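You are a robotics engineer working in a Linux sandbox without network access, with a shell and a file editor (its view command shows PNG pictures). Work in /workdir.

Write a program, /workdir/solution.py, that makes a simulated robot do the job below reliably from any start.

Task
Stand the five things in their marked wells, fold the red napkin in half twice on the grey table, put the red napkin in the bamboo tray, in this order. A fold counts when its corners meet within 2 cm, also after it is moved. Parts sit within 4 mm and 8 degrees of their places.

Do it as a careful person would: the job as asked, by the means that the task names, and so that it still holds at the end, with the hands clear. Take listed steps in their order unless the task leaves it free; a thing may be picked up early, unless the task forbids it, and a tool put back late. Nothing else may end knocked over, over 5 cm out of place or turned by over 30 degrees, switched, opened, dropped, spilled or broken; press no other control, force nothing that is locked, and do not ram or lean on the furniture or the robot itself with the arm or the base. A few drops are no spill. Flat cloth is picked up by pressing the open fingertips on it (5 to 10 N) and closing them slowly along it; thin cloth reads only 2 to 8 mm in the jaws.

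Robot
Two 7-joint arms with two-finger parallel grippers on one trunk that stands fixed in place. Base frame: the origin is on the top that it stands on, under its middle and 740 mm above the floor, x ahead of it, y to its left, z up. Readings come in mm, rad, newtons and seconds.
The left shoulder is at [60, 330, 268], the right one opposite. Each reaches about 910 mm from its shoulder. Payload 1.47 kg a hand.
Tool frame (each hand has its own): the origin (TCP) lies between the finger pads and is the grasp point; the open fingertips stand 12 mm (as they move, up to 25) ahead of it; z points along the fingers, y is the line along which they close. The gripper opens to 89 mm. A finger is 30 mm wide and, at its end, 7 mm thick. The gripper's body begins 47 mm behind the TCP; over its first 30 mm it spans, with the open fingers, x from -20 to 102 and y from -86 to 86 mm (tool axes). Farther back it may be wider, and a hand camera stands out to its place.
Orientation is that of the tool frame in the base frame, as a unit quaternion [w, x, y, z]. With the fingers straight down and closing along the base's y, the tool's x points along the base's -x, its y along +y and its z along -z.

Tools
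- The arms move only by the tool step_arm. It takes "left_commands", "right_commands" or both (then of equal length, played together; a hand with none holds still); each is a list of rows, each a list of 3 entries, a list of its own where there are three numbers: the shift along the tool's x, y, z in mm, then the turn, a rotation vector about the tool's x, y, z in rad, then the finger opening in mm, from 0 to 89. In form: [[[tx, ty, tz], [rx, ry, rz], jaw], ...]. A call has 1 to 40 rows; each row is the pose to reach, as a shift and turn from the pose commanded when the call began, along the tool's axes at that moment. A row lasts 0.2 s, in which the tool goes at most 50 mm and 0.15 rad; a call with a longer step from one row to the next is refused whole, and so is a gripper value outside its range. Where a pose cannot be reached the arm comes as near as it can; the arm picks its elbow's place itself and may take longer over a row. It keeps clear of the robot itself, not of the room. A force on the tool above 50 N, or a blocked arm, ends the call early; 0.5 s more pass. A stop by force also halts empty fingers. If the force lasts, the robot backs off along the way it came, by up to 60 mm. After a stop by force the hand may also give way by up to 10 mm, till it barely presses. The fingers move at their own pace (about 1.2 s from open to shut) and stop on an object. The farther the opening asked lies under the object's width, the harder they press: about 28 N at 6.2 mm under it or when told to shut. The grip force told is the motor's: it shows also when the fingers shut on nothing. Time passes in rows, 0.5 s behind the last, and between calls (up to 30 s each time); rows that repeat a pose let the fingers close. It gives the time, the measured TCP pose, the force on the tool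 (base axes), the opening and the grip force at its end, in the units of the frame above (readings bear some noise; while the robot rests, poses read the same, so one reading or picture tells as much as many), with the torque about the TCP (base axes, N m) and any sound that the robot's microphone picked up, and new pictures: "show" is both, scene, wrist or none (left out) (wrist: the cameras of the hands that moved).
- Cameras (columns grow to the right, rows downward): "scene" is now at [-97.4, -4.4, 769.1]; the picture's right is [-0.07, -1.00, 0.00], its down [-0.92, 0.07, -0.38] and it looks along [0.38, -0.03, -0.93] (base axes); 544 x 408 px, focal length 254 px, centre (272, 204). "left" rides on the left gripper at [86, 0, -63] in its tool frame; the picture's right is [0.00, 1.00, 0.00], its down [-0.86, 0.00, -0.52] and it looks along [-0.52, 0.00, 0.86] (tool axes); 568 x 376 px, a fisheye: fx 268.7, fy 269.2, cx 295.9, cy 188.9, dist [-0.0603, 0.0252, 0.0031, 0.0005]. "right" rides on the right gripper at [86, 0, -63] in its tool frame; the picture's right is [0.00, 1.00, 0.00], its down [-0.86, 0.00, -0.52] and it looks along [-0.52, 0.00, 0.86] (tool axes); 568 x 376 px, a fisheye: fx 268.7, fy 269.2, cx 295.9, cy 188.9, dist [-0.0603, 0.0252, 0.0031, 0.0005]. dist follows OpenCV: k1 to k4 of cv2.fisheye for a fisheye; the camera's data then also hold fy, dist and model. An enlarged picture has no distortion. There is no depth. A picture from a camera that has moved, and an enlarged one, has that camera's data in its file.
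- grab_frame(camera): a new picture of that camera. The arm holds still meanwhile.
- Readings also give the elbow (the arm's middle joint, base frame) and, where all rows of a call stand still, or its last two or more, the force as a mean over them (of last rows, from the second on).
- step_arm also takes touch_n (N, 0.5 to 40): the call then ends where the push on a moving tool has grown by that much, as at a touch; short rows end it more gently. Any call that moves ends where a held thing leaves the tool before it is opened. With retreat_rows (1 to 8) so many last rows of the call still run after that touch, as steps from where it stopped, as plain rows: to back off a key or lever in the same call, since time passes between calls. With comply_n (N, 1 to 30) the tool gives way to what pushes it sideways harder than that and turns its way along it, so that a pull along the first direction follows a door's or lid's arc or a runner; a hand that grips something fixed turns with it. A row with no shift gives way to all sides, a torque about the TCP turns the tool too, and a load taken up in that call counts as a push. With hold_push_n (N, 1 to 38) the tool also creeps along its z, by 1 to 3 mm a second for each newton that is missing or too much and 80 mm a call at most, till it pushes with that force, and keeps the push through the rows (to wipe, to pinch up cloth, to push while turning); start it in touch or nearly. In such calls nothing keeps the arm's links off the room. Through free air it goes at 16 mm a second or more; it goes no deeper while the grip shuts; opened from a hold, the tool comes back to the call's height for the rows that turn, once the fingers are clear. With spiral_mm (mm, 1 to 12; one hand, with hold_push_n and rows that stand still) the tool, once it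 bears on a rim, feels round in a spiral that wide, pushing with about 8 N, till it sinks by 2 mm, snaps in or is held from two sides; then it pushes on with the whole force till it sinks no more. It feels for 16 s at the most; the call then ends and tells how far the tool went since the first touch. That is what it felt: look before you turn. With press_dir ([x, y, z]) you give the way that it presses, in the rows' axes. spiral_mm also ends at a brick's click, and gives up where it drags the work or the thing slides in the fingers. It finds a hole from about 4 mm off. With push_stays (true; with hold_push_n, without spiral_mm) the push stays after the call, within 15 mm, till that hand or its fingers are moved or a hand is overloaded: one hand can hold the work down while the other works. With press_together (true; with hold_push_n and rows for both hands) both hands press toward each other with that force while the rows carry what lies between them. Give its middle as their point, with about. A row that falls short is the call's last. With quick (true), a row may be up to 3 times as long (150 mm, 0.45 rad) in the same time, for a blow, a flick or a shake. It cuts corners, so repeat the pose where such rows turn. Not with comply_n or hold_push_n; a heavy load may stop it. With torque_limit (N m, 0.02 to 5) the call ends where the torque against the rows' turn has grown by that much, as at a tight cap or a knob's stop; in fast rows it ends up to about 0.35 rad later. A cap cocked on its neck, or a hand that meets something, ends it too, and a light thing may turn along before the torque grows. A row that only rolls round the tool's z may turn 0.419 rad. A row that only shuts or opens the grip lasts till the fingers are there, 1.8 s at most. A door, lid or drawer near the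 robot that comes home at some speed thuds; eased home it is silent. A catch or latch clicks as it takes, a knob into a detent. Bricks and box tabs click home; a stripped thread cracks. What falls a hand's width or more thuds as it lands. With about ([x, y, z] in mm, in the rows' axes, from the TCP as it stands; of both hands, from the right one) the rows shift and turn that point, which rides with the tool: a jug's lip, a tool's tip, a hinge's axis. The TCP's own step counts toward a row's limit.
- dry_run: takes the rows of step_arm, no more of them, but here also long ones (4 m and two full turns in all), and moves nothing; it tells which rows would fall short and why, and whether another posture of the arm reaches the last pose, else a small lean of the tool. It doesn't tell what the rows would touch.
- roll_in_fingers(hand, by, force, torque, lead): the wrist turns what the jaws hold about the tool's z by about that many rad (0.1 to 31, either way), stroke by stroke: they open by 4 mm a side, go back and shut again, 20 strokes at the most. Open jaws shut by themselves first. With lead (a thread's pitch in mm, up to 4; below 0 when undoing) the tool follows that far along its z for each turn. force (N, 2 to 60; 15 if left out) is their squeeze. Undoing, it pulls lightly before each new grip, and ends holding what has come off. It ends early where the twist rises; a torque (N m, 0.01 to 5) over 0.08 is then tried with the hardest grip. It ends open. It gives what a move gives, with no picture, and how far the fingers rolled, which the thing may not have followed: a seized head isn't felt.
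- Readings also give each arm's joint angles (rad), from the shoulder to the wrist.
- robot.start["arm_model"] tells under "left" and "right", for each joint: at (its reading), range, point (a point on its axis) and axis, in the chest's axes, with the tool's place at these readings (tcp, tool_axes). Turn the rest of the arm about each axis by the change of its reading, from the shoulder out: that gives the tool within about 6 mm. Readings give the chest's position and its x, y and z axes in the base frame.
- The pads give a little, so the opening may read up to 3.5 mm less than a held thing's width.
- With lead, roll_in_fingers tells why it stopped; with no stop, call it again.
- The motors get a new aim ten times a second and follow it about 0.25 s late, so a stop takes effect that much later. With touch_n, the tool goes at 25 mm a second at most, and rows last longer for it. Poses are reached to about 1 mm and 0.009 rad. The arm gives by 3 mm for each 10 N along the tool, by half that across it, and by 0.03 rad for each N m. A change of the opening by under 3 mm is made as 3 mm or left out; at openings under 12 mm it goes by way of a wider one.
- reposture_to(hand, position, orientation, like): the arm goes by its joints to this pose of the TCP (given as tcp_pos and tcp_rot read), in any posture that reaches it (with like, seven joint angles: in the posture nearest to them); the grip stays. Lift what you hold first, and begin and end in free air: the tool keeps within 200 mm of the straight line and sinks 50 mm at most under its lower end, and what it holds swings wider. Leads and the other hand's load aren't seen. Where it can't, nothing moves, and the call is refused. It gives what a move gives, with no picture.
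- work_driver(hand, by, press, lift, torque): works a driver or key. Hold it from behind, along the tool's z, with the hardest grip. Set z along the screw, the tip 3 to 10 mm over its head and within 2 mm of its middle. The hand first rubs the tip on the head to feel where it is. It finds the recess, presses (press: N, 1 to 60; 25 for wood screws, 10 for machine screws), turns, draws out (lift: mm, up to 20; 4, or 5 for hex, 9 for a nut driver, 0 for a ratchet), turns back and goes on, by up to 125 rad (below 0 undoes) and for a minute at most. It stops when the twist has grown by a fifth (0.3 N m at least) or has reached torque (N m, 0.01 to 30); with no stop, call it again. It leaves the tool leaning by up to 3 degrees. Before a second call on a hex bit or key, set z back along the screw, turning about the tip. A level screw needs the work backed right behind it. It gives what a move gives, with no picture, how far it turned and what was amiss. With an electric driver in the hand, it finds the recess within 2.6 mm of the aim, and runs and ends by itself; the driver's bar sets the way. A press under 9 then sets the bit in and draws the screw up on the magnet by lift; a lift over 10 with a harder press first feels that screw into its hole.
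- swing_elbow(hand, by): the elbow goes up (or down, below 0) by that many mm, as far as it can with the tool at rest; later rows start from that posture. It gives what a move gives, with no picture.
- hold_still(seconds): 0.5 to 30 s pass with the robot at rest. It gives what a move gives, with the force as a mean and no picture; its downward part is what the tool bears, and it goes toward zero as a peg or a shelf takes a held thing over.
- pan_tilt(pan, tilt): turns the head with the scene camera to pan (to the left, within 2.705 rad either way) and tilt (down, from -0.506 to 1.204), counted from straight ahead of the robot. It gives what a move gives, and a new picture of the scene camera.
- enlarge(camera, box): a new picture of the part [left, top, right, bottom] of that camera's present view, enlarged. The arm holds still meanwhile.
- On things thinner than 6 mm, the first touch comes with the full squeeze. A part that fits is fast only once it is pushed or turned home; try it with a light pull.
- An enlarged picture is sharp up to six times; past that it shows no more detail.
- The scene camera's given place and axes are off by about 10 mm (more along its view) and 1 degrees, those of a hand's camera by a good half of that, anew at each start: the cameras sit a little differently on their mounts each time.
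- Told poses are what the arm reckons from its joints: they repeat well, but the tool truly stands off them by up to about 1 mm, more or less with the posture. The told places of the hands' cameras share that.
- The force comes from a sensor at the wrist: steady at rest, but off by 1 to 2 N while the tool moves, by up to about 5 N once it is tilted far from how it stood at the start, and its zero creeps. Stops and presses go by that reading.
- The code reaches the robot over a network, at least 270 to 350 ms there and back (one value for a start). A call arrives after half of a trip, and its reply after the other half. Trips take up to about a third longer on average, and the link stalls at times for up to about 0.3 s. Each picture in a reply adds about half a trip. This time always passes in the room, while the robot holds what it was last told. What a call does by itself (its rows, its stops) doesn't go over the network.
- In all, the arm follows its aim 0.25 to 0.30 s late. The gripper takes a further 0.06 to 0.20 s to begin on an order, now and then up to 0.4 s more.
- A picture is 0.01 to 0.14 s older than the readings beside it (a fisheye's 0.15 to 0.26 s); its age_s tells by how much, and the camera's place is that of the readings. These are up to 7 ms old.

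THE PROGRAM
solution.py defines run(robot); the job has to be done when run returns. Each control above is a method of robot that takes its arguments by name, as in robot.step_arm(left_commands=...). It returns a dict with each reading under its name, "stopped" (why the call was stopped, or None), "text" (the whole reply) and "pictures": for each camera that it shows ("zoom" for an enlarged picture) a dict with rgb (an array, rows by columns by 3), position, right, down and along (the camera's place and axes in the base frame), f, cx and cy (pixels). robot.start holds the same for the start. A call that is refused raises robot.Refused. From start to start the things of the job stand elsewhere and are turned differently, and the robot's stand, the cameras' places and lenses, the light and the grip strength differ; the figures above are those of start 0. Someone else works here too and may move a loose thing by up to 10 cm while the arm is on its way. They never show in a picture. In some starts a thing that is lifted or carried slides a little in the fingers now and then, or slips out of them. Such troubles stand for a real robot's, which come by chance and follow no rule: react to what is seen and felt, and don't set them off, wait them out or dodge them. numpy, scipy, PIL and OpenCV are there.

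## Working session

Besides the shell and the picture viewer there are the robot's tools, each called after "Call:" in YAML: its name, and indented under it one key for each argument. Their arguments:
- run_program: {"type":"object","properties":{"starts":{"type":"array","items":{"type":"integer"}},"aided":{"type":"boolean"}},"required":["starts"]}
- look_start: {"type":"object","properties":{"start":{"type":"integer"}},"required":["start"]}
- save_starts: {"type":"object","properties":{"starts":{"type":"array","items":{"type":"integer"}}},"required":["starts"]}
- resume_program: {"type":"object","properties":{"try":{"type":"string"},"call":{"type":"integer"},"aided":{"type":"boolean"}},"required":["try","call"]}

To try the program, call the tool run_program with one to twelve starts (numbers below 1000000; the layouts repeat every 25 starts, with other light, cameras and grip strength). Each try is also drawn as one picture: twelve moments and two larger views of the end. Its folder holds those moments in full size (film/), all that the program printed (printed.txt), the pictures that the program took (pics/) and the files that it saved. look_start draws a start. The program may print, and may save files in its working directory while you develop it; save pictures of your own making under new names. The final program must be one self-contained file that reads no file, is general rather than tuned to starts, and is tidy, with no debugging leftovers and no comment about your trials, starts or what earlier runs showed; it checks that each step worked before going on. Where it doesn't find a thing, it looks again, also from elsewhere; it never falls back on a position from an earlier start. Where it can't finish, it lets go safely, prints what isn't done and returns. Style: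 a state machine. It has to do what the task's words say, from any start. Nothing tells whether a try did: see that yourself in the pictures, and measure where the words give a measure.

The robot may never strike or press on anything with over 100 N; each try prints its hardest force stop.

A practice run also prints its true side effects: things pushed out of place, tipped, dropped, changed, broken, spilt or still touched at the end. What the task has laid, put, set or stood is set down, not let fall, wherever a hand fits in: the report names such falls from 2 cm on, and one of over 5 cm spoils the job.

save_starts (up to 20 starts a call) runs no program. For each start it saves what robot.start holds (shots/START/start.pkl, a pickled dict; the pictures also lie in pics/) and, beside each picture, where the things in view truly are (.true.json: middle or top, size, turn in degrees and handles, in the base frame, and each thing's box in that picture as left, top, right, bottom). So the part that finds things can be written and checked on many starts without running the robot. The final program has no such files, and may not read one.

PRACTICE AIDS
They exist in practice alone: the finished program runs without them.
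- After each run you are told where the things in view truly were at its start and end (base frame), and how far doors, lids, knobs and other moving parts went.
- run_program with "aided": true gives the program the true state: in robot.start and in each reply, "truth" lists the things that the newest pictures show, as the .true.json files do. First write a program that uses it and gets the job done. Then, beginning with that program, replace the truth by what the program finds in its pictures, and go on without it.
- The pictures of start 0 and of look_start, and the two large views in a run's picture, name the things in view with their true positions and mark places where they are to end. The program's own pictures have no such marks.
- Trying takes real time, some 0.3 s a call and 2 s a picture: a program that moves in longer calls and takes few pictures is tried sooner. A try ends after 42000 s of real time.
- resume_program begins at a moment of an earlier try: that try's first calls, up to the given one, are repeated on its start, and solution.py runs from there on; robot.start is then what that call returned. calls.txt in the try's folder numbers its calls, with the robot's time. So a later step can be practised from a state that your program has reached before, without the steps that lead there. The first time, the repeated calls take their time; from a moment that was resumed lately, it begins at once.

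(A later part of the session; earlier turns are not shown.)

```bash
cd /workdir; cat src/b_vision.py src/c_things.py
```

```text
# ---------------------------------------------------------------- cameras

CAMERA_PLACE = np.array([86.0, 0.0, -63.0])
CAMERA_AXES = np.array([[0, 1, 0], [-0.8555, 0, -0.5178], [-0.5178, 0, 0.8555]])
STRAIGHT_DOWN = 0.544   # the pitch at which a hand's camera looks straight down


class View:
    """A picture and its camera. fix is the camera's true shift and turn on its mount."""

    def __init__(self, picture, fix, hand=None):
        self.picture, self.hand = picture, hand
        self.rgb = np.asarray(picture["rgb"], np.float32)
        self.focal = np.array([picture["f"], picture.get("fy", picture["f"])], float)
        self.centre = np.array([picture["cx"], picture["cy"]], float) - 0.5
        self.dist = picture["dist"] if picture.get("model") == "fisheye" else None
        self.mount(fix)

    def mount(self, fix):
        told = np.array([self.picture[name] for name in ("right", "down", "along")], float)
        self.place = np.array(self.picture["position"], float) + fix[:3] @ told
        self.axes = matrix_of(fix[3:]).T @ told

    def project(self, points):
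        local = (points - self.place) @ self.axes.T
        flat = local[..., :2] / np.maximum(local[..., 2:], 1.0)
        if self.dist is not None:
            radius = np.maximum(length(flat), 1e-9)
            slant = np.arctan(radius)
            bent = slant * np.polyval([*self.dist[::-1], 1.0], slant ** 2)
            flat = flat * (bent / radius)[..., None]
        return flat * self.focal + self.centre

    def sample(self, image, points, outside=0):
        """The image's values where a two-dimensional array of points is seen."""
        return cv2.remap(image, self.project(points).astype(np.float32), None, cv2.INTER_LINEAR,
                         borderValue=(outside,) * 4)

    def open_part(self):
        """1 where the picture shows the room, 0 where it shows the hand or lies off the lens."""
        mask = np.ones(self.rgb.shape[:2], np.float32)
        if self.dist is not None:
            rows, columns = np.indices(mask.shape)
            mask[np.hypot(columns - self.centre[0], rows - self.centre[1]) > 1.04 * self.focal[0]] = 0
        if self.hand is not None:
            place, axes, opening = self.hand
            half, tip = opening / 2, FINGERTIP + 2 - 11 * (opening / 89) ** 3
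            boxes = [((-17, 17), (side * (half - 2), side * (half + wide)), ends)
                     for side in (-1, 1) for wide, ends in ((14, (-25, tip)), (38, (-60, tip - 44)))]
            for box in boxes + [((-20, 24), (-90, 90), (-70, -45))]:
                corners = np.stack(np.meshgrid(*[np.linspace(*ends, 3) for ends in box]), -1)
                pixels = self.project(corners.reshape(-1, 3) @ axes.T + place)
                cv2.fillConvexPoly(mask, cv2.convexHull(np.clip(pixels, -9e3, 9e3).astype(np.int32)), 0)
        return mask


class Plan:
    """A square grid of places in a level plane; rows run along x and columns along y."""

    def __init__(self, low, high, cell):
        self.low, self.cell = np.array(low, float), cell
        lines = [np.arange(a, b, cell) for a, b in zip(low, high)]
        self.places = np.stack(np.meshgrid(*lines, indexing="ij"), -1)

    def draw(self, view, image, z, outside=0):
        return view.sample(image, at_height(self.places, z), outside)

    def place_of(self, pixels):
        """Places of (column, row) pairs."""
        return self.low + np.asarray(pixels, float)[..., ::-1] * self.cell

    def pixel_of(self, places):
        return ((np.asarray(places, float) - self.low) / self.cell)[..., ::-1]


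def blurred(image, sigma):
    return cv2.GaussianBlur(image, (0, 0), sigma)


def trace_circle(view, image, middle, z, radius, reach, rising=False, mask=None):
    """Follows a level circle's edge, looking reach to either side of where it is expected.

    Returns its middle, its radius and the share of its round that was seen as an edge.
    rising asks for an image that grows brighter outward.
    """
    ways, middle = ring(72), np.array(middle, float)
    mask = view.open_part() if mask is None else mask
    share = 0.0
    for span in (reach, max(reach / 2.5, 1.2), 1.2):
        offsets = np.linspace(-span, span, 41)
        points = at_height(middle + ways[:, None] * (radius + offsets)[:, None], z)
        slope = np.gradient(view.sample(image, points).reshape(72, 41, -1), offsets, axis=1)
        slope = slope.mean(-1) if rising else length(slope)
        slope[:, [0, -1]] = 0
        best = slope.argmax(1)
        usable = (view.sample(mask, points).min(1) > 0.99) & (slope.max(1) > 1.5) & (best > 1) & (best < 39)
        if usable.sum() < 12:
            return middle, radius, 0.0
        design, edges = np.c_[ways, np.ones(72)][usable], offsets[best][usable]
        weights, change = np.ones(len(edges)), np.zeros(3)
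        for scale in (span, span / 2, span / 4, 0.35, 0.35):
            change = np.linalg.solve((design.T * weights) @ design + np.diag([0.05, 0.05, 2.0]),
                                     (design.T * weights) @ edges)
            weights = 1 / (1 + ((edges - design @ change) / scale) ** 2) ** 2
        middle, radius = middle + change[:2], radius + change[2]
        share = np.sum(np.abs(edges - design @ change) < 0.6) / 72
    return middle, radius, share


# ---------------------------------------------------------------- tray

TRAY_SIZE = np.array([300.0, 258.0])
TRAY_RIM = 20.0
TRAY_FLOOR = 5.0
TRAY_OPEN = np.array([[-64.0, -123.0], [144.0, 123.0]])    # the open part, from the tray's middle
WELL_TOP = 21.5
WELLS = np.array([[-112.0, y] for y in (-100.0, -54.0, -6.0, 39.0, 90.0)])
WELL_RADII = np.array([16.0, 16.0, 18.0, 13.0, 28.0])


def on_tray(tray, points):
    """Base-frame places of points given in the frame of a tray at (x, y, turn)."""
    return tray[:2] + turned(points, tray[2])


def beyond_tray(tray, places):
    """How far places lie outside the tray; below zero they lie within it."""
    return (np.abs(turned(places - tray[:2], -tray[2])) - TRAY_SIZE / 2).max(-1)


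def corners_of(low, high):
    return np.array([low, [high[0], low[1]], high, [low[0], high[1]]], float)


def find_tray(view):
    """The tray's rough (x, y, turn): a yellow rectangle of its size with no yellow round it."""
    plan = Plan((-20, -400), (680, 660), 5.0)
    red, green, blue = np.moveaxis(plan.draw(view, blurred(view.rgb, 1.0), TRAY_RIM) + 8, -1, 0)
    tint = np.log(np.sqrt(red * green) / blue)
    grey = np.median(tint[np.abs(plan.places - (250, 0)).max(-1) < 220])
    yellow = ((tint - grey > 0.22) & (green > 0.62 * red) & (green > 45)).astype(np.float32)
    offsets = Plan((-225, -225), (226, 226), 5.0).places
    best = (0.0, None)
    for turn in np.radians(np.arange(-24, 25, 3)):
        beyond = beyond_tray(np.array([0, 0, turn]), offsets)
        inner, outer = beyond < 0, (beyond > 0) & (beyond < 30)
        pattern = (inner / inner.sum() - 0.8 * outer / outer.sum()).astype(np.float32)
        score = cv2.filter2D(yellow, -1, pattern, borderType=cv2.BORDER_CONSTANT)
        if score.max() > best[0]:
            best = score.max(), np.r_[plan.places.reshape(-1, 2)[score.argmax()], turn]
    return best[1] if best[0] > 0.5 else None


def find_wells(view, tray, wanted, reach):
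    """Middles of the wanted wells, by number, that are seen within reach of where they were."""
    light = blurred(view.rgb[..., :2].mean(-1), 0.8)
    mask = view.open_part()
    middles = on_tray(tray, WELLS)
    margin = reach + 45
    plan = Plan(middles.min(0) - margin, middles.max(0) + margin, 1.0)
    flat = blurred(np.log(plan.draw(view, light, WELL_TOP) + 10), 1.5)
    clear = cv2.erode(plan.draw(view, mask, WELL_TOP), np.ones((9, 9)))
    slopes = np.array(np.gradient(flat)) * clear
    slopes *= 0.03 / np.maximum(np.hypot(*slopes), 0.03)
    offsets = Plan((-32, -32), (33, 33), 1.0).places
    rims = {}
    for i in wanted:
        band = np.exp(-0.5 * (length(offsets) - WELL_RADII[i]) ** 2)
        outward = offsets / np.maximum(length(offsets), 1)[..., None] * (band / band.sum())[..., None]
        rims[i] = sum(cv2.filter2D(slopes[k].astype(np.float32), -1, outward[..., k]) for k in (0, 1))
    shifts = Plan((-reach, -reach), (reach + 1, reach + 1), 1.0).places
    broad = {i: cv2.dilate(rim, np.ones((7, 7))) + rim for i, rim in rims.items()}
    best = (-np.inf, middles)
    for turn in np.radians(np.arange(-6, 7, 2)):
        row = middles[2] + turned(middles - middles[2], turn)
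        score = sum(cv2.remap(broad[i], plan.pixel_of(row[i] + shifts).astype(np.float32), None, 1)
                    for i in wanted) - 0.01 * abs(turn)
        if score.max() > best[0]:
            best = score.max(), row + shifts.reshape(-1, 2)[score.argmax()]
    found = {}
    for i in wanted:
        near = np.where(length(plan.places - best[1][i]) < 7, rims[i], -1)
        guess = plan.places.reshape(-1, 2)[near.argmax()]
        middle, radius, share = trace_circle(view, light, guess, WELL_TOP, WELL_RADII[i], 3.0, True, mask)
        if share > 0.5 and abs(radius / WELL_RADII[i] - 1) < 0.12:
            found[i] = middle
    return found


def word_slimness(view, tray, well):
    """Length over height of the word that is printed beside a well."""
    cells = Plan((-84, WELLS[well, 1] - 23), (-66, WELLS[well, 1] + 23), 0.4).places
    light = view.sample(view.rgb.mean(-1), at_height(on_tray(tray, cells), WELL_TOP))
    paper = cv2.morphologyEx(blurred(light, 1.0), cv2.MORPH_CLOSE, np.ones((11, 11)))
    ink = 1 - blurred(light, 1.0) / np.maximum(paper, 1)
    across, along = cells[ink > 0.45 * np.percentile(ink, 98)].T
    return np.ptp(np.percentile(along, [3, 97])) / max(np.ptp(np.percentile(across, [8, 92])), 1.0)


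def read_labels(view, tray):
    """The well for each label. Three go by their size; PEPPER is a slimmer word than SALT."""
    salt, pepper = sorted((0, 1), key=lambda well: word_slimness(view, tray, well))
    return {"SALT": salt, "PEPPER": pepper, "OIL": 2, "PICKS": 3, "WATER": 4}


def calibrate(sightings, tray, fix, known):
    """Fits the tray's place, and the camera's mount unless it is known, to the wells as seen.

    sightings lists (view, well numbers, pixels). Returns the tray, the camera's fix and
    the largest miss in mm.
    """
    def misses(values):
        found = []
        for view, numbers, pixels in sightings:
            view.mount(values[3:])
            wells = at_height(on_tray(values[:3], WELLS[numbers]), WELL_TOP)
            found.append((view.project(wells) - pixels) * (view.place[2] - WELL_TOP) / view.focal)
        return np.concatenate(found).ravel()

    guess = np.r_[tray, fix]
    spread = np.r_[100, 100, 0.1, np.array([5, 5, 8, 0.01, 0.01, 0.01]) * (0.02 if known else 1)]
    fit = least_squares(lambda values: np.r_[misses(values) / 0.5, (values - guess) / spread],
                        guess, x_scale=spread)
    return fit.x[:3], fit.x[3:], np.abs(misses(fit.x)).max()


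# ---------------------------------------------------------------- the five things

@dataclass(frozen=True)
class Kind:
    """A thing's shape, its look and where it is gripped."""
    name: str
    label: str      # of its well
    radius: float   # where it is gripped
    height: float
    top: float      # radius of its top
    shade: tuple    # its side against the table: log brightness, log red/green, log blue/green
    grip: float     # height of the TCP on it
    reach: float    # how far the TCP stands short of its axis

    @property
    def opening(self):
        return 2 * self.radius + 18


KINDS = (Kind("toothpick case", "PICKS", 12, 72, 12.3, (-0.75, -0.18, 0.16), 66, 13),
         Kind("water cup", "WATER", 28.5, 72, 29.2, (-0.5, 0.0, 0.0), 74, 11),
         Kind("oil cruet", "OIL", 17, 76, 12.4, (-0.75, -0.13, -0.38), 54, 13),
         Kind("pepper shaker", "PEPPER", 15, 63, 14.2, (-1.05, 0.0, 0.0), 58, 14),
         Kind("salt shaker", "SALT", 15, 63, 14.2, (-0.1, 0.04, -0.07), 58, 14))
GRIP_PITCH = 0.8
PLACING_HEADING = 2.07  # from the tray's x axis; leaves the fingers room among the wells
CARRY_HEIGHT = 95.0     # of a carried thing's foot
LEAST_SCORE = 0.15


def shades_of(view):
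    """Log brightness, log red/green and log blue/green of each pixel, against the table's grey."""
    red, green, blue = np.moveaxis(np.log(blurred(view.rgb, 0.7) + 5), -1, 0)
    shades = np.stack([(red + green + blue) / 3, red - green, blue - green], -1)
    table = Plan((120, -420), (480, 80), 8.0)
    samples = table.draw(view, shades, 0)[table.draw(view, view.open_part(), 0) > 0.99]
    unred = samples[:, 1] < np.percentile(samples[:, 1], 10) + 0.25
    return shades - np.median(samples[unred], axis=0)


def ring_evidence(image, seen, radius):
    """For each cell of a plan, how fully edges run round it at that many cells."""
    along_x, along_y = np.gradient(blurred(image, 0.7), axis=(0, 1))
    xx, yy, xy = [(a * b).sum(-1) for a, b in ((along_x,) * 2, (along_y,) * 2, (along_x, along_y))]
    weight = seen / (xx + yy + 0.05 ** 2)
    offsets = Plan((-int(radius) - 3,) * 2, (int(radius) + 4,) * 2, 1.0).places
    band = np.exp(-0.5 * ((length(offsets) - radius) / 0.7) ** 2)
    twice = 2 * np.arctan2(offsets[..., 1], offsets[..., 0])
    return (cv2.filter2D((xx - yy) * weight, -1, band * np.cos(twice))
            + cv2.filter2D(2 * xy * weight, -1, band * np.sin(twice))) / band.sum()


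def standing_scores(views, kinds, plan, floor=0.0):
    """How well each kind's top edge and side shade fit at each place of the plan."""
    scores = {kind: np.full(plan.places.shape[:2], 0.3 * np.log(0.1)) for kind in kinds}
    counts = {kind: np.full(plan.places.shape[:2], 0.3) for kind in kinds}
    for view in views:
        shades, mask = shades_of(view), view.open_part()
        sides = [plan.draw(view, shades, floor + z) for z in (22, 30, 38)]
        for kind in kinds:
            top = floor + kind.height
            seen = cv2.erode(plan.draw(view, mask, top), np.ones((5, 5)))
            edge = ring_evidence(plan.draw(view, shades, top), seen, kind.top / plan.cell)
            match = np.mean([1 / (1 + (((side - kind.shade) / (0.4, 0.13, 0.15)) ** 2).sum(-1))
                             for side in sides], axis=0)
            fit = blurred(edge * (0.2 + 0.8 * match), 0.6)
            scores[kind] += seen * np.log(np.maximum(fit, 0.02))
            counts[kind] += seen
    return {kind: np.exp(scores[kind] / counts[kind]) for kind in kinds}


def find_things(views, kinds, plan, free):
    """Places of those of the kinds that stand on the plan's free cells, no two in one spot."""
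    choices = []
    for kind, score in standing_scores(views, kinds, plan).items():
        score *= free
        peaks = [(LEAST_SCORE, kind, None)]
        while len(peaks) < 4 and score.max() > LEAST_SCORE:
            place = plan.places.reshape(-1, 2)[score.argmax()]
            peaks.append((score.max(), kind, place))
            score[length(plan.places - place) < 22] = 0
        choices.append(peaks)

    def worth(choice):
        standing = [(kind, place) for _, kind, place in choice if place is not None]
        apart = all(length(p - q) > a.radius + b.radius - 4 for (a, p), (b, q) in combinations(standing, 2))
        return apart * sum(score for score, _, _ in choice)

    return {kind: place for _, kind, place in max(product(*choices), key=worth) if place is not None}


def trace_top(view, kind, place, floor, reach, mask=None):
    """The middle of a thing's top, if its round edge shows within reach of the place."""
    shades = blurred(np.log(view.rgb + 10), 0.6) * 60
    middle, radius, share = trace_circle(view, shades, place, floor + kind.height, kind.top, reach,
                                         mask=mask)
    return middle if share > 0.55 and abs(radius / kind.top - 1) < 0.17 else None


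def grip_pose(kind, place, floor, heading):
    """The hand's pose that grips a thing whose foot is at that place and height."""
    return pose_of(place - kind.reach * unit(heading), floor + kind.grip, heading, GRIP_PITCH)


def clearance(pose, opening, others):
    """The least room between the hand and the other things, given as (kind, place, floor)."""
    points = hand_points(opening) @ axes_of(pose).T + pose[:3]
    room = [np.hypot(np.maximum(length(points[:, :2] - place) - kind.radius, 0),
                     np.maximum(points[:, 2] - floor - kind.height, 0)).min()
            for kind, place, floor in others]
    return min(room, default=np.inf)


def approach_pose(grip):
    """From here the hand's camera sees the thing that it is about to grip."""
    return raised(shifted(grip, -25 * unit(grip[3])), 68)


def carry_poses(kind, grip, well, heading):
    """From the grip up, round the robot's trunk, to where the well shows beyond the thing."""
    behind = well - (2.3 * kind.top + 30) * unit(heading)
    return [raised(grip, CARRY_HEIGHT), grip_pose(kind, (max(grip[0], 310), -50), CARRY_HEIGHT, heading),
            grip_pose(kind, behind, CARRY_HEIGHT, heading)]


def ways_to_grip(arm, kind, places, well, placing_heading):
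    """Grips by which the thing can be taken to its well, the best first, as (hold, heading)."""
    others = [(other, at, 0.0) for other, at in places.items() if other is not kind]
    rated = []
    for slant, shy in product(np.radians(np.arange(-176, 177, 8)), (0, 4)):
        hold, heading = replace(kind, reach=kind.reach + shy), angle_of(places[kind] - arm.foot) + slant
        grip = grip_pose(hold, places[kind], 0.0, heading)
        room = clearance(grip, kind.opening, others)
        if room > 3 and arm.foot_room(grip, kind.opening) > FOOT_ROOM:
            rated.append((min(room, 20) - 3 * abs(slant - 1.6) - 3 * shy, hold, heading, grip))
    for _, hold, heading, grip in sorted(rated, key=lambda way: -way[0]):
        stops = [approach_pose(grip), grip, *carry_poses(hold, grip, well, placing_heading)]
        joints = arm.posture(stops[0])
        poses = [pose for a, b in zip(stops, stops[1:]) for pose in steps_between(a, b, 60, 0.3)]
        if joints is not None and arm.follow(joints, poses) is not None:
            yield hold, heading
```

```bash
cd /workdir; cat src/d_cloth.py src/e_hands.py
```

```text
# ---------------------------------------------------------------- the napkin

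CLOTH_PLAN = Plan((20, -520), (560, 480), 1.0)
OUTLINE_STEP = 2.0


def redness_of(view):
    """Above zero where a pixel has the napkin's colour; yellow and brown stay below."""
    shades = shades_of(view)
    return shades[..., 1] + np.minimum(shades[..., 2], 0.1)


def evenly(loop, step):
    """A closed line, drawn anew with points about step apart."""
    loop = np.vstack([loop, loop[:1]])
    run = np.r_[0, np.cumsum(length(np.diff(loop, axis=0)))]
    stops = np.linspace(0, run[-1], int(run[-1] / step), endpoint=False)
    return np.stack([np.interp(stops, run, loop[:, k]) for k in (0, 1)], -1)


def area_of(loop):
    """The area within a closed line; below zero if it runs clockwise."""
    return cv2.contourArea(np.asarray(loop, np.float32), True)


def napkin_outline(view, z=1.0):
    """The outline of the largest red patch at that height, anticlockwise, or None."""
    red = CLOTH_PLAN.draw(view, redness_of(view) * view.open_part(), z)
    level = np.clip(0.45 * cv2.dilate(red, np.ones((7, 7))), 0.17, 0.6)
    patch = cv2.morphologyEx((red > level).astype(np.uint8), cv2.MORPH_CLOSE, np.ones((3, 3)))
    loops = cv2.findContours(patch, cv2.RETR_EXTERNAL, cv2.CHAIN_APPROX_NONE)[0]
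    loop = max(loops, key=cv2.contourArea, default=None)
    if loop is None or cv2.contourArea(loop) < 8000:
        return None
    loop = evenly(CLOTH_PLAN.place_of(loop[:, 0]), OUTLINE_STEP)
    return loop if area_of(loop) > 0 else loop[::-1]


def fit_line(points):
    """A point on the best line, its direction from the first point on, and the points' scatter."""
    middle = points.mean(0)
    way = np.linalg.svd(points - middle, full_matrices=False)[2][0]
    way = way * np.sign(way @ (points[-1] - points[0]))
    return middle, way, float(np.std((points - middle) @ [-way[1], way[0]]))


def crossing(one, other):
    """Where two lines meet, each given as a point and a direction."""
    along = np.linalg.lstsq(np.array([one[1], -other[1]]).T, other[0] - one[0], rcond=None)[0]
    return one[0] + along[0] * one[1]


def distances(points, loop):
    return length(points[:, None] - loop).min(1)


@dataclass
class Tip:
    """A place where the outline juts out. trust is 1 for a flat, square corner of the cloth."""
    place: np.ndarray
    outward: float
    trust: float
    index: int      # in the outline


def tips_of(outline, others):
    """The outline's tips. The outlines from other views part from it where the cloth is raised."""
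    before, after = outline - np.roll(outline, 10, 0), np.roll(outline, -10, 0) - outline
    bend = wrap(np.arctan2(after[:, 1], after[:, 0]) - np.arctan2(before[:, 1], before[:, 0]))
    tips = []
    while len(tips) < 8 and bend.max() > 0.3:
        best = bend.argmax()
        near = np.roll(outline, 20 - best, 0)[:41]
        bend[np.arange(best - 20, best + 21) % len(bend)] = 0
        arrival, departure = fit_line(near[:17]), fit_line(near[-17:])
        skew = wrap(angle_of(departure[1]) - angle_of(arrival[1])) - PI / 2
        bluntness = distances(crossing(arrival, departure)[None], near)[0]
        parallax = np.mean([distances(near[10:31], other).mean() for other in others])
        doubts = np.array([skew / 0.3, bluntness / 5, max(arrival[2], departure[2]) / 1.2, parallax / 2])
        tips.append(Tip(near[20], angle_of(arrival[1] - departure[1]), 1 / (1 + doubts @ doubts / 2), best))
        tips[-1].doubts = doubts
    return tips


def square_of(outline):
    """The four corners, anticlockwise, of the four-sided figure that best fits the outline,
    and how far the outline strays from it."""
    box = cv2.boxPoints(cv2.minAreaRect(outline.astype(np.float32))).astype(float)
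    corners = box if area_of(box) > 0 else box[::-1]
    for _ in range(2):
        ends = [length(outline - corner).argmin() for corner in corners]
        sides = [np.roll(outline, -a, 0)[:(b - a) % len(outline)] for a, b in zip(ends, np.roll(ends, -1))]
        if min(len(side) for side in sides) < 25:
            return corners, np.inf
        lines = [fit_line(side[3:-3]) for side in sides]
        corners = np.array([crossing(lines[i - 1], lines[i]) for i in range(4)])
    frame = evenly(corners, OUTLINE_STEP)
    return corners, max(distances(outline, frame).max(), distances(frame, outline).max())


# ---------------------------------------------------------------- handling cloth

ON_TABLE = 25.5         # the TCP's height when shut fingertips rest on the table
OVER_CLOTH = 33.0
PINCH_OPENING = 40.0
PINCH_FORCE = 7.0
INSET = 27.0            # from a tip to the middle of its pinch
STRIP_X = 318.0         # the middle of the strip along y on which the napkin is spread
HANG = 350.0
WIDEST = 290.0          # between the hands when they stretch the cloth

FINAL = (PI / 4, -PI / 4)
# A stage gives a pose for each hand that takes part in a move.


def goals_of(*stages):
    return {hand: [stage[hand] for stage in stages] for hand in stages[0]}


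def stretched(stage, apart):
    """The stage with the hands that far apart across the strip, the left one nearer."""
    return {hand: pose_of((STRIP_X + side * apart / 2, stage[hand][1]), *stage[hand][2:])
            for hand, side in zip(HANDS, (-1, 1))}


def lifting_stages(pinches, start):
    """From the pinches up, and round till the cloth hangs across the start of the strip."""
    middle = np.mean([pose[:2] for pose in pinches.values()], axis=0)
    turn, shrink, twists = 0.0, 1.0, dict.fromkeys(pinches, 0.0)
    if len(pinches) == 2:
        span = pinches["left"][:2] - pinches["right"][:2]
        turn = PI / 2 - wrap(angle_of(span) - PI / 2)
        shrink = min(length(span) - 20, 215) / length(span)
        twists = {hand: wrap(2 * (heading - pinches[hand][3] - turn)) / 2
                  for hand, heading in zip(HANDS, FINAL)}
    return [{hand: pose_of(middle + share * ((STRIP_X, start - 40) - middle)
                           + shrink * turned(pose[:2] - middle, share * turn),
                           z, pose[3] + share * (turn + twists[hand]))
             for hand, pose in pinches.items()}
            for share, z in ((0, 80), (0.2, 170), (0.5, 240), (0.8, 305), (1, HANG))]


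def laying_stages(hanging, start):
    """From hanging, down and along the strip, so that the cloth trails behind the hands."""
    return [{hand: pose_of((pose[0], start - run), z, pose[3]) for hand, pose in hanging.items()}
            for run, z in ((0, HANG - 10), (15, 310), (60, 250), (285, 65), (320, OVER_CLOTH))]


def pinch_at(tip, turn=0.0):
    return pose_of(tip.place - INSET * unit(tip.outward), OVER_CLOTH, tip.outward + turn)


def rated_pairs(tips):
    """Pairs of tips, those first that are likeliest to be two corners of one edge."""
    rated = []
    for one, other in combinations(tips, 2):
        spread = abs(wrap(one.outward - other.outward))
        across = length(one.place - other.place) > 335
        worth = (one.trust + 0.1) * (other.trust + 0.1) / (1 + (spread - PI / 2) ** 2) / (1 + 9 * across)
        if length(pinch_at(one)[:2] - pinch_at(other)[:2]) > 130:
            rated.append((worth, one, other))
    return [pair for _, *pair in sorted(rated, key=lambda entry: -entry[0])]


def roomiest(rig, plans):
    """Those of the plans, lists of stages from a pinch on, that the arms can follow; best first."""
    plans = [[{hand: hovering(pose) for hand, pose in stages[0].items()}, *stages] for stages in plans]
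    rooms = [rig.room_along(goals_of(*stages)) for stages in plans]
    return [plans[i] for i in np.argsort(rooms)[::-1] if rooms[i] > 5]


def ways_to_spread(rig, tips, start):
    """Plans for lifting the cloth by two tips, or failing that by one, and laying it out."""
    def plan(pinches):
        stages = [pinches, *lifting_stages(pinches, start)]
        hanging = stretched(stages[-1], WIDEST) if len(pinches) == 2 else stages[-1]
        return [*stages, hanging, *laying_stages(hanging, start)]

    for pair in rated_pairs(tips):
        yield from roomiest(rig, [plan(dict(zip(HANDS, map(pinch_at, order, turns))))
                                  for order in (pair, pair[::-1]) for turns in product((0, PI), repeat=2)])[:2]
    for tip in sorted(tips, key=lambda tip: -tip.trust):
        yield from roomiest(rig, [plan({hand: pinch_at(tip, turn)})
                                  for hand in HANDS for turn in (0, PI, PI / 2, -PI / 2)])[:2]


def take_up_position(rig, plans):
    """Brings the hands over the pinches of the first plan that the robot can carry out."""
    for stages in islice(plans, 10):
        try:
            rig.park_left()
            rig.travel("right", stages[0].get("right", LOOKOUTS[0]), PINCH_OPENING)
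            if "left" in stages[0]:
                rig.travel("left", stages[0]["left"], PINCH_OPENING)
        except Trouble:
            continue
        if rig.reaches(goals_of(*stages)):
            return stages[1:]
    raise Trouble("there is no way to take hold of the napkin")


def pinch_cloth(rig, pinches, opening=PINCH_OPENING):
    """Presses the open fingertips on the cloth and shuts them along it."""
    rig.move(goals_of({hand: raised(pose, 25) for hand, pose in pinches.items()}, pinches), 25, opening)
    openings = [opening] * 7 + list(np.linspace(opening, 0, 12)) + [0] * 2
    rig.play({hand: [rig.pose(hand)] * len(openings) for hand in pinches},
             dict.fromkeys(pinches, openings), hold_push_n=PINCH_FORCE)
    check_hold(rig, pinches)


def check_hold(rig, hands):
    for hand in hands:
        if not 0.8 < rig.gap(hand) < 16:
            raise Trouble(f"the {hand} hand does not hold the napkin")


def carry_cloth(rig, stages, stride):
    rig.move(goals_of(*stages), stride)
    check_hold(rig, stages[0])


def release_cloth(rig, hands, opening=30.0):
    """Opens the fingers and lifts them off."""
    rig.set_jaws(hands, opening)
    rig.move({hand: [raised(rig.pose(hand), 30), hovering(rig.pose(hand))] for hand in hands}, 20)
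```

```bash
cd /workdir; cat src/f_job.py; cat build.py dev/log.py dev/fixed.py dev/trace.py dev/k3.py dev/show.sh dev/lib.py dev/fix.py
```

```text
# ---------------------------------------------------------------- the job

# Poses of the right hand from which its camera looks.
LOOKOUTS = (pose_of((323, -200), 315, PI, 0.3), pose_of((450, -80), 320, PI, 0.54),
            pose_of((323, 100), 315, PI, 0.3))
OVERVIEWS = (pose_of((510, -330), 250, 2.85, 0.92), pose_of((440, -540), 260, 2.05, 0.92),
             pose_of((450, -100), 260, -2.1, 0.92))
WELL_VIEWS = (((-50, -20), 130, -0.3, 0.0), ((-90, -60), 140, 1.7, 0.6), ((-10, -40), 170, 2.97, 0.54))

MOST_TROUBLES = 14
MOST_SPREADS = 5


class Job:
    """The state machine: each state is a method that returns the next one."""

    def __init__(self, robot):
        self.rig = Rig(robot)
        self.troubles = 0
        self.tray = None                # x, y, turn
        self.wells = {}                 # label: number of its well
        self.waiting = list(KINDS)      # the things that are not in their wells yet
        self.places = {}                # kind: where it stands on the table
        self.held = None                # the thing in the right hand
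        self.grip = None                # the pose in which it was gripped
        self.upright = None             # its axis, in the tool frame
        self.spreads = 0
        self.folds = 0                  # that the napkin was seen to have
        self.tips = []
        self.corners = None             # of the napkin's outline, once that has four sides
        self.stowed = False

    def run(self):
        state = self.locate_tray
        while state:
            try:
                state = state()
            except (Trouble, self.rig.robot.Refused) as trouble:
                print("Trouble:", trouble)
                self.troubles += 1
                state = self.recover if self.troubles <= MOST_TROUBLES + 2 else None
        self.report()

    def report(self):
        undone = [f"the {kind.name} is not in its well" for kind in self.waiting]
        undone += ["the napkin is not folded twice"] * (self.folds < 2)
        undone += ["the napkin is not in the tray"] * (not self.stowed)
        print("Not done: " + "; ".join(undone) + "." if undone else "The job is done.")

    # ---- after trouble

    def recover(self):
        """Sets down what the hands hold, lifts them clear, and starts over from looking."""
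        rig = self.rig
        if self.held and self.still_held():
            self.put_back()
        self.held = None
        pinching = [hand for hand in HANDS if 0.8 < rig.gap(hand) < 16]
        if pinching:
            rig.feel({hand: [raised(rig.pose(hand), OVER_CLOTH + 10 - rig.pose(hand)[2])]
                      for hand in pinching}, 5, 5)
        for hand in HANDS:
            if rig.gap(hand) < 80:
                rig.set_jaws([hand], min(89.0, max(30.0, rig.gap(hand) + 14)))
        rig.play(rig.lines({hand: [hovering(rig.pose(hand))] for hand in HANDS}, 25))
        return self.locate_tray if self.troubles < MOST_TROUBLES else None

    def still_held(self):
        return abs(self.rig.gap("right") - 2 * self.held.radius + 1) < 4.5

    def put_back(self):
        """Stands the held thing where it was taken from."""
        rig, pose = self.rig, self.rig.pose("right")
        way = carry_poses(self.held, self.grip, self.well_of(self.held), pose[3])
        lifted = raised(pose, max(0.0, way[0][2] - pose[2]))
        by_the_middle = [way[1]] if pose[1] > way[1][1] else []
        rig.move({"right": [lifted, *by_the_middle, way[0], raised(self.grip, 30)]}, 30)
        rig.feel({"right": [raised(self.grip, -8)]}, 3, 3)

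    # ---- the tray

    def locate_tray(self):
        self.rig.park_left()
        for pose in (*LOOKOUTS[::-1], *OVERVIEWS):
            self.rig.travel("right", pose, 89)
            tray = find_tray(self.rig.look("right"))
            if tray is not None:
                self.tray = tray
                return self.measure_wells if self.waiting else self.survey_napkin
        raise Trouble("the tray does not show")

    def measure_wells(self):
        """Sees the empty wells from three sides, which also tells how the hand's camera sits."""
        rig, sightings, fix = self.rig, [], self.rig.fix["right"]
        empty = [self.wells[kind.label] for kind in self.waiting] if self.wells else list(range(5))
        for offset, z, heading, pitch in WELL_VIEWS:
            pose = pose_of(on_tray(self.tray, offset), z, heading + self.tray[2], pitch)
            rig.travel("right", hovering(pose) if len(empty) < 5 else pose, 89)
            wells, reach = on_tray(self.tray, WELLS), 14 if sightings or self.wells else 35
            around = corners_of(wells.min(0) - reach - 25, wells.max(0) + reach + 25)
            view = rig.look("right", at_height(around, WELL_TOP))
            found = find_wells(view, self.tray, empty, reach)
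            if len(found) >= (1 if self.wells else 3):
                sightings.append((view, list(found), view.project(at_height(list(found.values()), WELL_TOP))))
                self.tray, rig.fix["right"], miss = calibrate(sightings, self.tray, fix, bool(self.wells))
                if miss > 3:
                    rig.fix["right"] = fix
                    raise Trouble("the wells do not lie in their row")
        if len(sightings) < (1 if self.wells else 3):
            raise Trouble("the wells do not show")
        self.wells = self.wells or read_labels(view, self.tray)
        return self.survey_things

    def well_of(self, kind):
        return on_tray(self.tray, WELLS[self.wells[kind.label]])

    # ---- the five things

    def survey_things(self):
        """Finds the things that still stand on the table."""
        views, plan = [], Plan((40, -560), (540, 100), 2.0)
        free = ((length(plan.places) > 120) & (beyond_tray(self.tray, plan.places) > 5)
                & (length(plan.places - self.rig.arms["right"].foot) > 75))
        for pose in (*OVERVIEWS, *LOOKOUTS[:2]):
            self.rig.travel("right", pose, 89)
            views.append(self.rig.look("right"))
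            if len(views) > 1:
                self.places = find_things(views, self.waiting, plan, free)
                if len(self.places) == len(self.waiting):
                    break
        if not self.places:
            raise Trouble(f"the {self.waiting[0].name} does not show")
        return self.pick

    def approach(self):
        """Brings the open hand near a thing that it can grip. Returns its kind, hold and heading."""
        rig, placing = self.rig, PLACING_HEADING + self.tray[2]
        for kind, place in self.places.items():
            ways = ways_to_grip(rig.arms["right"], kind, self.places, self.well_of(kind), placing)
            for hold, heading in islice(ways, 12):
                grip = grip_pose(hold, place, 0.0, heading)
                try:
                    rig.travel("right", approach_pose(grip), kind.opening)
                except Trouble:
                    continue
                carry = carry_poses(hold, grip, self.well_of(kind), placing)
                if rig.reaches({"right": [raised(grip, 40), grip, *carry[:2]]}):
                    return kind, hold, heading
        raise Trouble("there is no way to grip a thing")

    def pick(self):
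        rig = self.rig
        kind, hold, heading = self.approach()
        place = trace_top(rig.look("right"), kind, self.places[kind], 0.0, 9.0)
        if place is None:
            raise Trouble(f"the {kind.name} is not where it was seen")
        self.grip = grip_pose(hold, place, 0.0, heading)
        rig.move({"right": [raised(self.grip, 60), self.grip]}, 22)
        rig.set_jaws(["right"], 2 * kind.radius - 8)
        self.held, self.upright = hold, rig.measured("right")[1].T @ UP
        if not self.still_held():
            raise Trouble(f"the {kind.name} is not in the fingers")
        return self.carry

    def carry(self):
        way = carry_poses(self.held, self.grip, self.well_of(self.held), PLACING_HEADING + self.tray[2])
        self.rig.move({"right": way}, 35)
        if not self.still_held():
            raise Trouble(f"the {self.held.name} has left the fingers")
        return self.place

    def aim_at_well(self):
        """The pose that has the held thing's foot over its well, from one picture of both."""
        rig, kind = self.rig, self.held
        number, pose = self.wells[kind.label], rig.pose("right")
        top = pose[:2] + kind.reach * unit(pose[3])
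        view = rig.look("right", np.vstack([
            at_height(top + ring(8) * (kind.top + 10), CARRY_HEIGHT + kind.height),
            at_height(self.well_of(kind) + ring(8) * (kind.top + 20), WELL_TOP)]))
        well = find_wells(view, self.tray, [number], 6).get(number)
        top = trace_top(view, kind, top, CARRY_HEIGHT, 6.0, np.ones(view.rgb.shape[:2], np.float32))
        if well is None or top is None:
            raise Trouble(f"the {kind.name} and its well do not both show")
        self.tray[:2] += well - self.well_of(kind)
        foot = top - kind.height * (rig.measured("right")[1] @ self.upright)[:2]
        return shifted(pose, well - foot)

    def place(self):
        """Lowers the thing by touch; where it meets the rim, it is tried a little to each side."""
        rig, kind, above = self.rig, self.held, self.aim_at_well()
        low = raised(above, WELL_TOP + 8 - CARRY_HEIGHT)
        seat = raised(above, TRAY_FLOOR - CARRY_HEIGHT)
        rig.move({"right": [above, raised(low, 10)]}, 25)
        for offset in ((0, 0), *(2.0 * ring(6))):
            rig.move({"right": [shifted(low, offset)]}, 5)
            rig.feel({"right": [raised(shifted(seat, offset), -4)]}, 2.5, 3)
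            if not self.still_held():
                raise Trouble(f"the {kind.name} has left the fingers")
            if rig.measured("right")[0][2] - seat[2] < 8:
                rig.set_jaws(["right"], 2 * kind.radius + 12)
                rig.move({"right": [shifted(above, offset)]}, 25)
                return self.check_seat
            rig.move({"right": [shifted(low, offset)]}, 10)
        raise Trouble(f"the {kind.name} does not go into its well")

    def check_seat(self):
        """Looks for the thing's top over its well, from farther back if it does not show."""
        rig, kind, self.held = self.rig, self.held, None
        pose = rig.pose("right")
        for back, up in ((0, 0), (40, 20), (20, 70)):
            rig.travel("right", raised(shifted(pose, -back * unit(pose[3])), up), 89 if back else None)
            top = trace_top(rig.look("right"), kind, self.well_of(kind), TRAY_FLOOR, 5.0)
            if top is not None and length(top - self.well_of(kind)) < 5:
                self.waiting = [other for other in self.waiting if other.name != kind.name]
                return self.survey_things if self.waiting else self.survey_napkin
        raise Trouble(f"the {kind.name} does not show in its well")

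    # ---- the napkin

    def napkin_outlines(self, count):
        """The napkin's outline from that many sides."""
        self.rig.park_left()
        outlines = []
        for pose in (*LOOKOUTS, *OVERVIEWS):
            self.rig.travel("right", pose, 89)
            outline = napkin_outline(self.rig.look("right"))
            outlines += [] if outline is None else [outline]
            if len(outlines) == count:
                return outlines
        raise Trouble("the napkin does not show")

    def survey_napkin(self):
        outlines = self.napkin_outlines(3)
        self.folds = 0
        self.corners, stray = square_of(outlines[1])
        sides = length(self.corners - np.roll(self.corners, 1, 0))
        if stray < 9 and sides.min() > max(250, 0.95 * sides.max()):
            return self.fold_once
        self.tips = tips_of(outlines[1], outlines[::2])
        return self.spread if self.spreads < MOST_SPREADS else None

    def spread(self):
        """Hangs the napkin from two of its tips, pulls it taut and lays it out on the table."""
        rig = self.rig
        self.spreads += 1
        start = min(75.0, on_tray(self.tray, corners_of(-TRAY_SIZE / 2, TRAY_SIZE / 2))[:, 1].min() - 25)
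        pinches = take_up_position(rig, ways_to_spread(rig, self.tips, start))[0]
        pinch_cloth(rig, pinches)
        stages = lifting_stages(pinches, start)
        carry_cloth(rig, stages, 30)
        hanging = stages[-1]
        if len(pinches) == 2:
            rig.feel(goals_of(stretched(hanging, WIDEST)), 2.5, 3.5)
            hanging = stretched(hanging, rig.pose("right")[0] - rig.pose("left")[0] - 8)
        carry_cloth(rig, [hanging, *laying_stages(hanging, start)], 25)
        release_cloth(rig, pinches)
        return self.survey_napkin

    def fold_once(self):
        return None


def run(robot):
    Job(robot).run()
"""build.py [dev tail files...]: concatenates src/*.py (and dev tails) into solution.py"""
import sys,glob
text=''.join(open(f).read() for f in sorted(glob.glob('src/*.py')))
for f in sys.argv[1:]: text+='\n\n'+open(f).read()
open('solution.py','w').write(text); compile(text,'solution.py','exec'); print(len(text.split('\n')),'lines')
import sys, pickle, time, traceback
np.set_printoptions(precision=2, suppress=True, linewidth=170)
class Logged:
    """dev wrapper: logs calls"""
    def __init__(s, robot):
        s.r = robot; s.start = robot.start; s.Refused = robot.Refused; s.n = 0; s.f = open('calls.log', 'w'); s.truth = robot.start.get('truth'); s.t0=time.time()
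        if 'right' not in s.start.get('pictures', {}):
            s.start = dict(s.start); s.start['pictures'] = pickle.load(open('/workdir/shots/0/start.pkl', 'rb'))['pictures']
    nap = None
    def __getattr__(s, name):
        def call(**kw):
            r = getattr(s.r, name)(**kw); s.n += 1
            if r.get('truth'): s.truth = r['truth']
            o = {k: (len(v) if k.endswith('commands') else v) for k, v in kw.items() if k not in ('like', 'orientation')}
            line = f"{s.n} {name} {o} real {time.time()-s.t0:.0f}"
            if 'right_tcp_pos' in r:
                hs = [h for h in HANDS if h + '_commands' in kw or kw.get('hand') == h]
                line += f" t={r['clock']} " + ' '.join(f"|{h[0]} {r[h+'_tcp_pos']} F{r[h+'_force']} gap {r[h+'_finger_gap']} gf {r[h+'_grip_force']}" for h in hs) + f" {r['stopped']}"
            keys = ('clock','left_','right_','chest','head','left joints','right joints','left elbow','right elbow')
            if name not in ('enlarge','grab_frame'):
                for l in r['text'].split('\n'):
                    if l and not l.startswith(keys) and 'every row is in reach' not in l: line += '\n      > ' + l[:330]
            print(line, file=s.f, flush=True)
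            return r
        return call
    def true(s, name):
        for t in s.truth or []:
            if t['name'] == name: return t
def keep(name, obj):
    pickle.dump(obj, open(name + '.pkl', 'wb'))
VIEWS = []
_look = Rig.look
def look_logged(self, camera, around=None):
    v = _look(self, camera, around)
    VIEWS.append(dict(picture=v.picture, hand=v.hand, fix=self.fix[camera].copy(), camera=camera, truth=self.robot.truth, n=self.robot.n, tag=getattr(self, 'tag', '')))
    return v
Rig.look = look_logged
def dev_run(main):
    def run(robot):
        sys.stdout = open('log.txt', 'w', buffering=1)
        try: main(Logged(robot))
        except Exception: traceback.print_exc(file=sys.stdout)
        keep('views', VIEWS)
    return run
FIX = np.array([-0.509118227774085, -0.3332856295032247, 4.849446023231955, -0.0005752898568385023, -0.0035865180177959916, -0.00399600990095742]); TRAY_Y = 270
BASE = 23
# dev: traces states and key functions
def _wrap_state(name):
    f = getattr(Job, name)
    def g(self, *a):
        self.rig.tag = name; print('STATE', name, self.rig.reading['clock'], 'call', self.rig.robot.n)
        return f(self, *a)
    g.__name__ = name; setattr(Job, name, g)
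for _n in 'recover locate_tray measure_wells survey_things pick carry place check_seat survey_napkin spread fold_once fold_again check_fold stow check_tray'.split():
    if hasattr(Job, _n): _wrap_state(_n)
def _truth(robot):
    t = robot.true('red napkin')
    return None if t is None else np.array(t['own_corners'])
_outl = Job.napkin_outlines
def _outl2(self, count):
    o = _outl(self, count); t = self.rig.robot.true('red napkin')
    if t: print('   TRUE', np.array(t['own_corners']).astype(int).tolist(), t['lies_open'], 'top', t['top_z'])
    sq, stray = square_of(o[len(o) // 2]); print('   square', sq.round().astype(int).tolist(), 'sides', length(sq - np.roll(sq, 1, 0)).round(), 'stray', round(stray, 1))
    self.rig.robot.nap = t
    return o
Job.napkin_outlines = _outl2
_pinch = pinch_cloth
def pinch_cloth(rig, pinches, *a, **k):
    t = getattr(rig.robot, 'nap', None)
    if isinstance(t, dict):
        c = np.array(t['own_corners'])
        print('   pinch', {h: (p[:2].round().tolist(), round(p[3], 1), 'corner', int(length(c[:, :2] - p[:2]).argmin()), round(length(c[:, :2] - p[:2]).min())) for h, p in pinches.items()})
    try: _pinch(rig, pinches, *a, **k)
    finally: print('   pinched', [(rig.measured(h)[0][2].round(1), rig.gap(h)) for h in pinches])
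_feel = Rig.feel
def _feel2(self, goals, *a):
    r = _feel(self, goals, *a)
    print('   feel', r, [(self.measured(h)[0].round(1).tolist(), round(self.measured(h)[0][2] - goals[h][-1][2], 1), self.force(h).tolist()) for h in goals]); return r
Rig.feel = _feel2
_tt = trace_top
def trace_top(view, kind, place, floor, *a):
    r = _tt(view, kind, place, floor, *a); print('   top', kind.label, floor, None if r is None else r - place); return r
def main(robot):
    job = Job(robot)
    if robot.start['clock'] > 5:
        job.rig.fix['right'] = FIX; job.waiting = []; job.tray = np.array([300.5, TRAY_Y, 0.]); job.wells = {'x': 0}
        job.locate_tray = RESUME(job) if 'RESUME' in globals() else job.locate_tray
    job.run()
run = dev_run(main)
import os
VAR = 3
def true_nap(rig, what):
    t = rig.robot.true('red napkin'); c = np.array(t['own_corners'])
    print('  ', what, c.astype(int).tolist(), t['lies_open'], 'top', t['top_z'], 'sides', length(c - np.roll(c, 1, 0)).round()); return c
def look_nap(rig):
    rig.park_left(); rig.travel('right', LOOKOUTS[1], 89)
    v = rig.look('right', at_height(corners_of((140, -300), (500, 110)), 0)); o = napkin_outline(v)
    return o, true_nap(rig, 'TRUE')
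def in_hand(rig, hands):
    rig.robot.grab_frame(camera='scene'); c = true_nap(rig, 'now')
    for h in hands:
        p, ax = rig.measured(h); i = length(c - p).argmin(); print('     ', h, 'corner', i, 'in tool', (ax.T @ (c[i] - p)).round(), 'gap', rig.gap(h), rig.force(h))
def corner_tip(o, c):
    i = length(o - c[:2]).argmin(); near = np.roll(o, 20 - i, 0)[:41]
    a, d = fit_line(near[:17]), fit_line(near[-17:])
    return Tip(near[20], angle_of(a[1] - d[1]), 1.)
def variant(tip, other, turn):
    b = unit(tip.outward)
    if VAR == 0: return pose_of(tip.place - 27 * b, OVER_CLOTH, tip.outward + turn)
    if VAR == 1: return pose_of(tip.place - 18 * b, OVER_CLOTH, tip.outward + turn)
    if VAR == 2: return pose_of(tip.place - 22 * b, OVER_CLOTH, tip.outward + turn + PI / 2)
    s = np.sign(wrap(angle_of(other.place - tip.place) - tip.outward))
    e = tip.outward + s * 3 * PI / 4; m = tip.outward - s * 3 * PI / 4
    return pose_of(tip.place + 14 * unit(e) + 23 * unit(m), OVER_CLOTH, e + turn)
OPEN = (40, 20, 24, 24)[VAR]
def wrap_in(p, c):
    y = unit(p[3] + PI / 2); return y * np.sign(y @ (c[:, :2].mean(0) - p[:2]))
def main(robot):
    rig = Rig(robot); rig.fix['right'] = FIX; rig.tag = 'nap'; start = 75
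    for it, pair in enumerate(((2, 3), (0, 1))):
        o, c = look_nap(rig)
        tips = [corner_tip(o, c[i]) for i in pair]
        def plan(pinches):
            st = [pinches, *lifting_stages(pinches, start)]; h = stretched(st[-1], 270)
            return [*st, h, *laying_stages(h, start)]
        plans = roomiest(rig, [plan({'left': variant(a, b, t[0]), 'right': variant(b, a, t[1])}) for a, b in (tips, tips[::-1]) for t in product((0, PI), repeat=2)])
        pinches = take_up_position(rig, plans)[0]; print(pinches)
        todo = dict(pinches)
        for opening in (32, 40, 50):
            try: pinch_cloth(rig, todo, opening)
            except Trouble as t: print(t)
            in_hand(rig, HANDS)
            todo = {h: shifted(p, 0.16 * (opening - 10) * wrap_in(p, c)) for h, p in todo.items() if not 0.8 < rig.gap(h) < 8}
            if not todo: break
        stages = lifting_stages(pinches, start); carry_cloth(rig, stages, 45)
        rig.feel(goals_of(stretched(stages[-1], WIDEST)), 3, 3); in_hand(rig, HANDS); rig.look('left'); rig.look('right')
        hanging = stretched(stages[-1], rig.pose("right")[0] - rig.pose("left")[0] - 6)
        carry_cloth(rig, [hanging, *laying_stages(hanging, start)], 35); in_hand(rig, HANDS)
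        release_cloth(rig, HANDS)
    look_nap(rig)
run = dev_run(main)
FINAL = ((PI/4,-PI/4),(PI/4,-PI/4),(-PI/4,PI/4),(0,0))[VAR]
#!/bin/bash
# show.sh RUN [grep pattern to drop]
for d in runs/$1_start*; do echo "== $d"; grep -v "^STATE\|^{\|^  File\|^    [a-z~ ]${2:+\\|$2}" $d/log.txt | cut -c1-${W:-150}; done
import pickle,json,time,glob,sys
for f in sorted(glob.glob('src/*.py')): exec(open(f).read())
np.set_printoptions(precision=2, suppress=True, linewidth=170)
def load(p): return pickle.load(open(p,'rb'))
def things(s):
    th={}
    for c in ['scene','left','right']:
        for t in json.load(open(f'shots/{s%25}/pics/000_{c}.true.json'))['things']: th.setdefault(t['name'],t)
    return th
def view(d,fix=None): return View(d['picture'],d['fix'] if fix is None else fix,d['hand'])
def save(im,name='a'): cv2.imwrite(f'pics/{name}.png',np.clip(im,0,255).astype('u1')[:,:,::-1])
def tile(ims,cols):
    H=max(i.shape[0] for i in ims);W=max(i.shape[1] for i in ims)
    ims=[np.pad(i,((0,H-i.shape[0]),(0,W-i.shape[1]),(0,0))) for i in ims]
    while len(ims)%cols: ims.append(ims[0]*0)
    return np.vstack([np.hstack(ims[i:i+cols]) for i in range(0,len(ims),cols)])
S0=load('shots/0/start.pkl'); ARMS={h:Arm(S0['arm_model'][h],np.array(S0['chest position'])) for h in HANDS}
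import sys,pickle,numpy as np
exec(open('dev/lib.py').read())
run=sys.argv[1]; V=load(f'runs/{run}/views.pkl'); s=int(run.split('start')[1])
ty=320 if s%25 in (3,5,23) else 220 if s%25 in (11,14,15) else 270
open('dev/fixed.py','w').write(f"FIX = np.array({V[-1]['fix'].tolist()}); TRAY_Y = {ty}\n")
```

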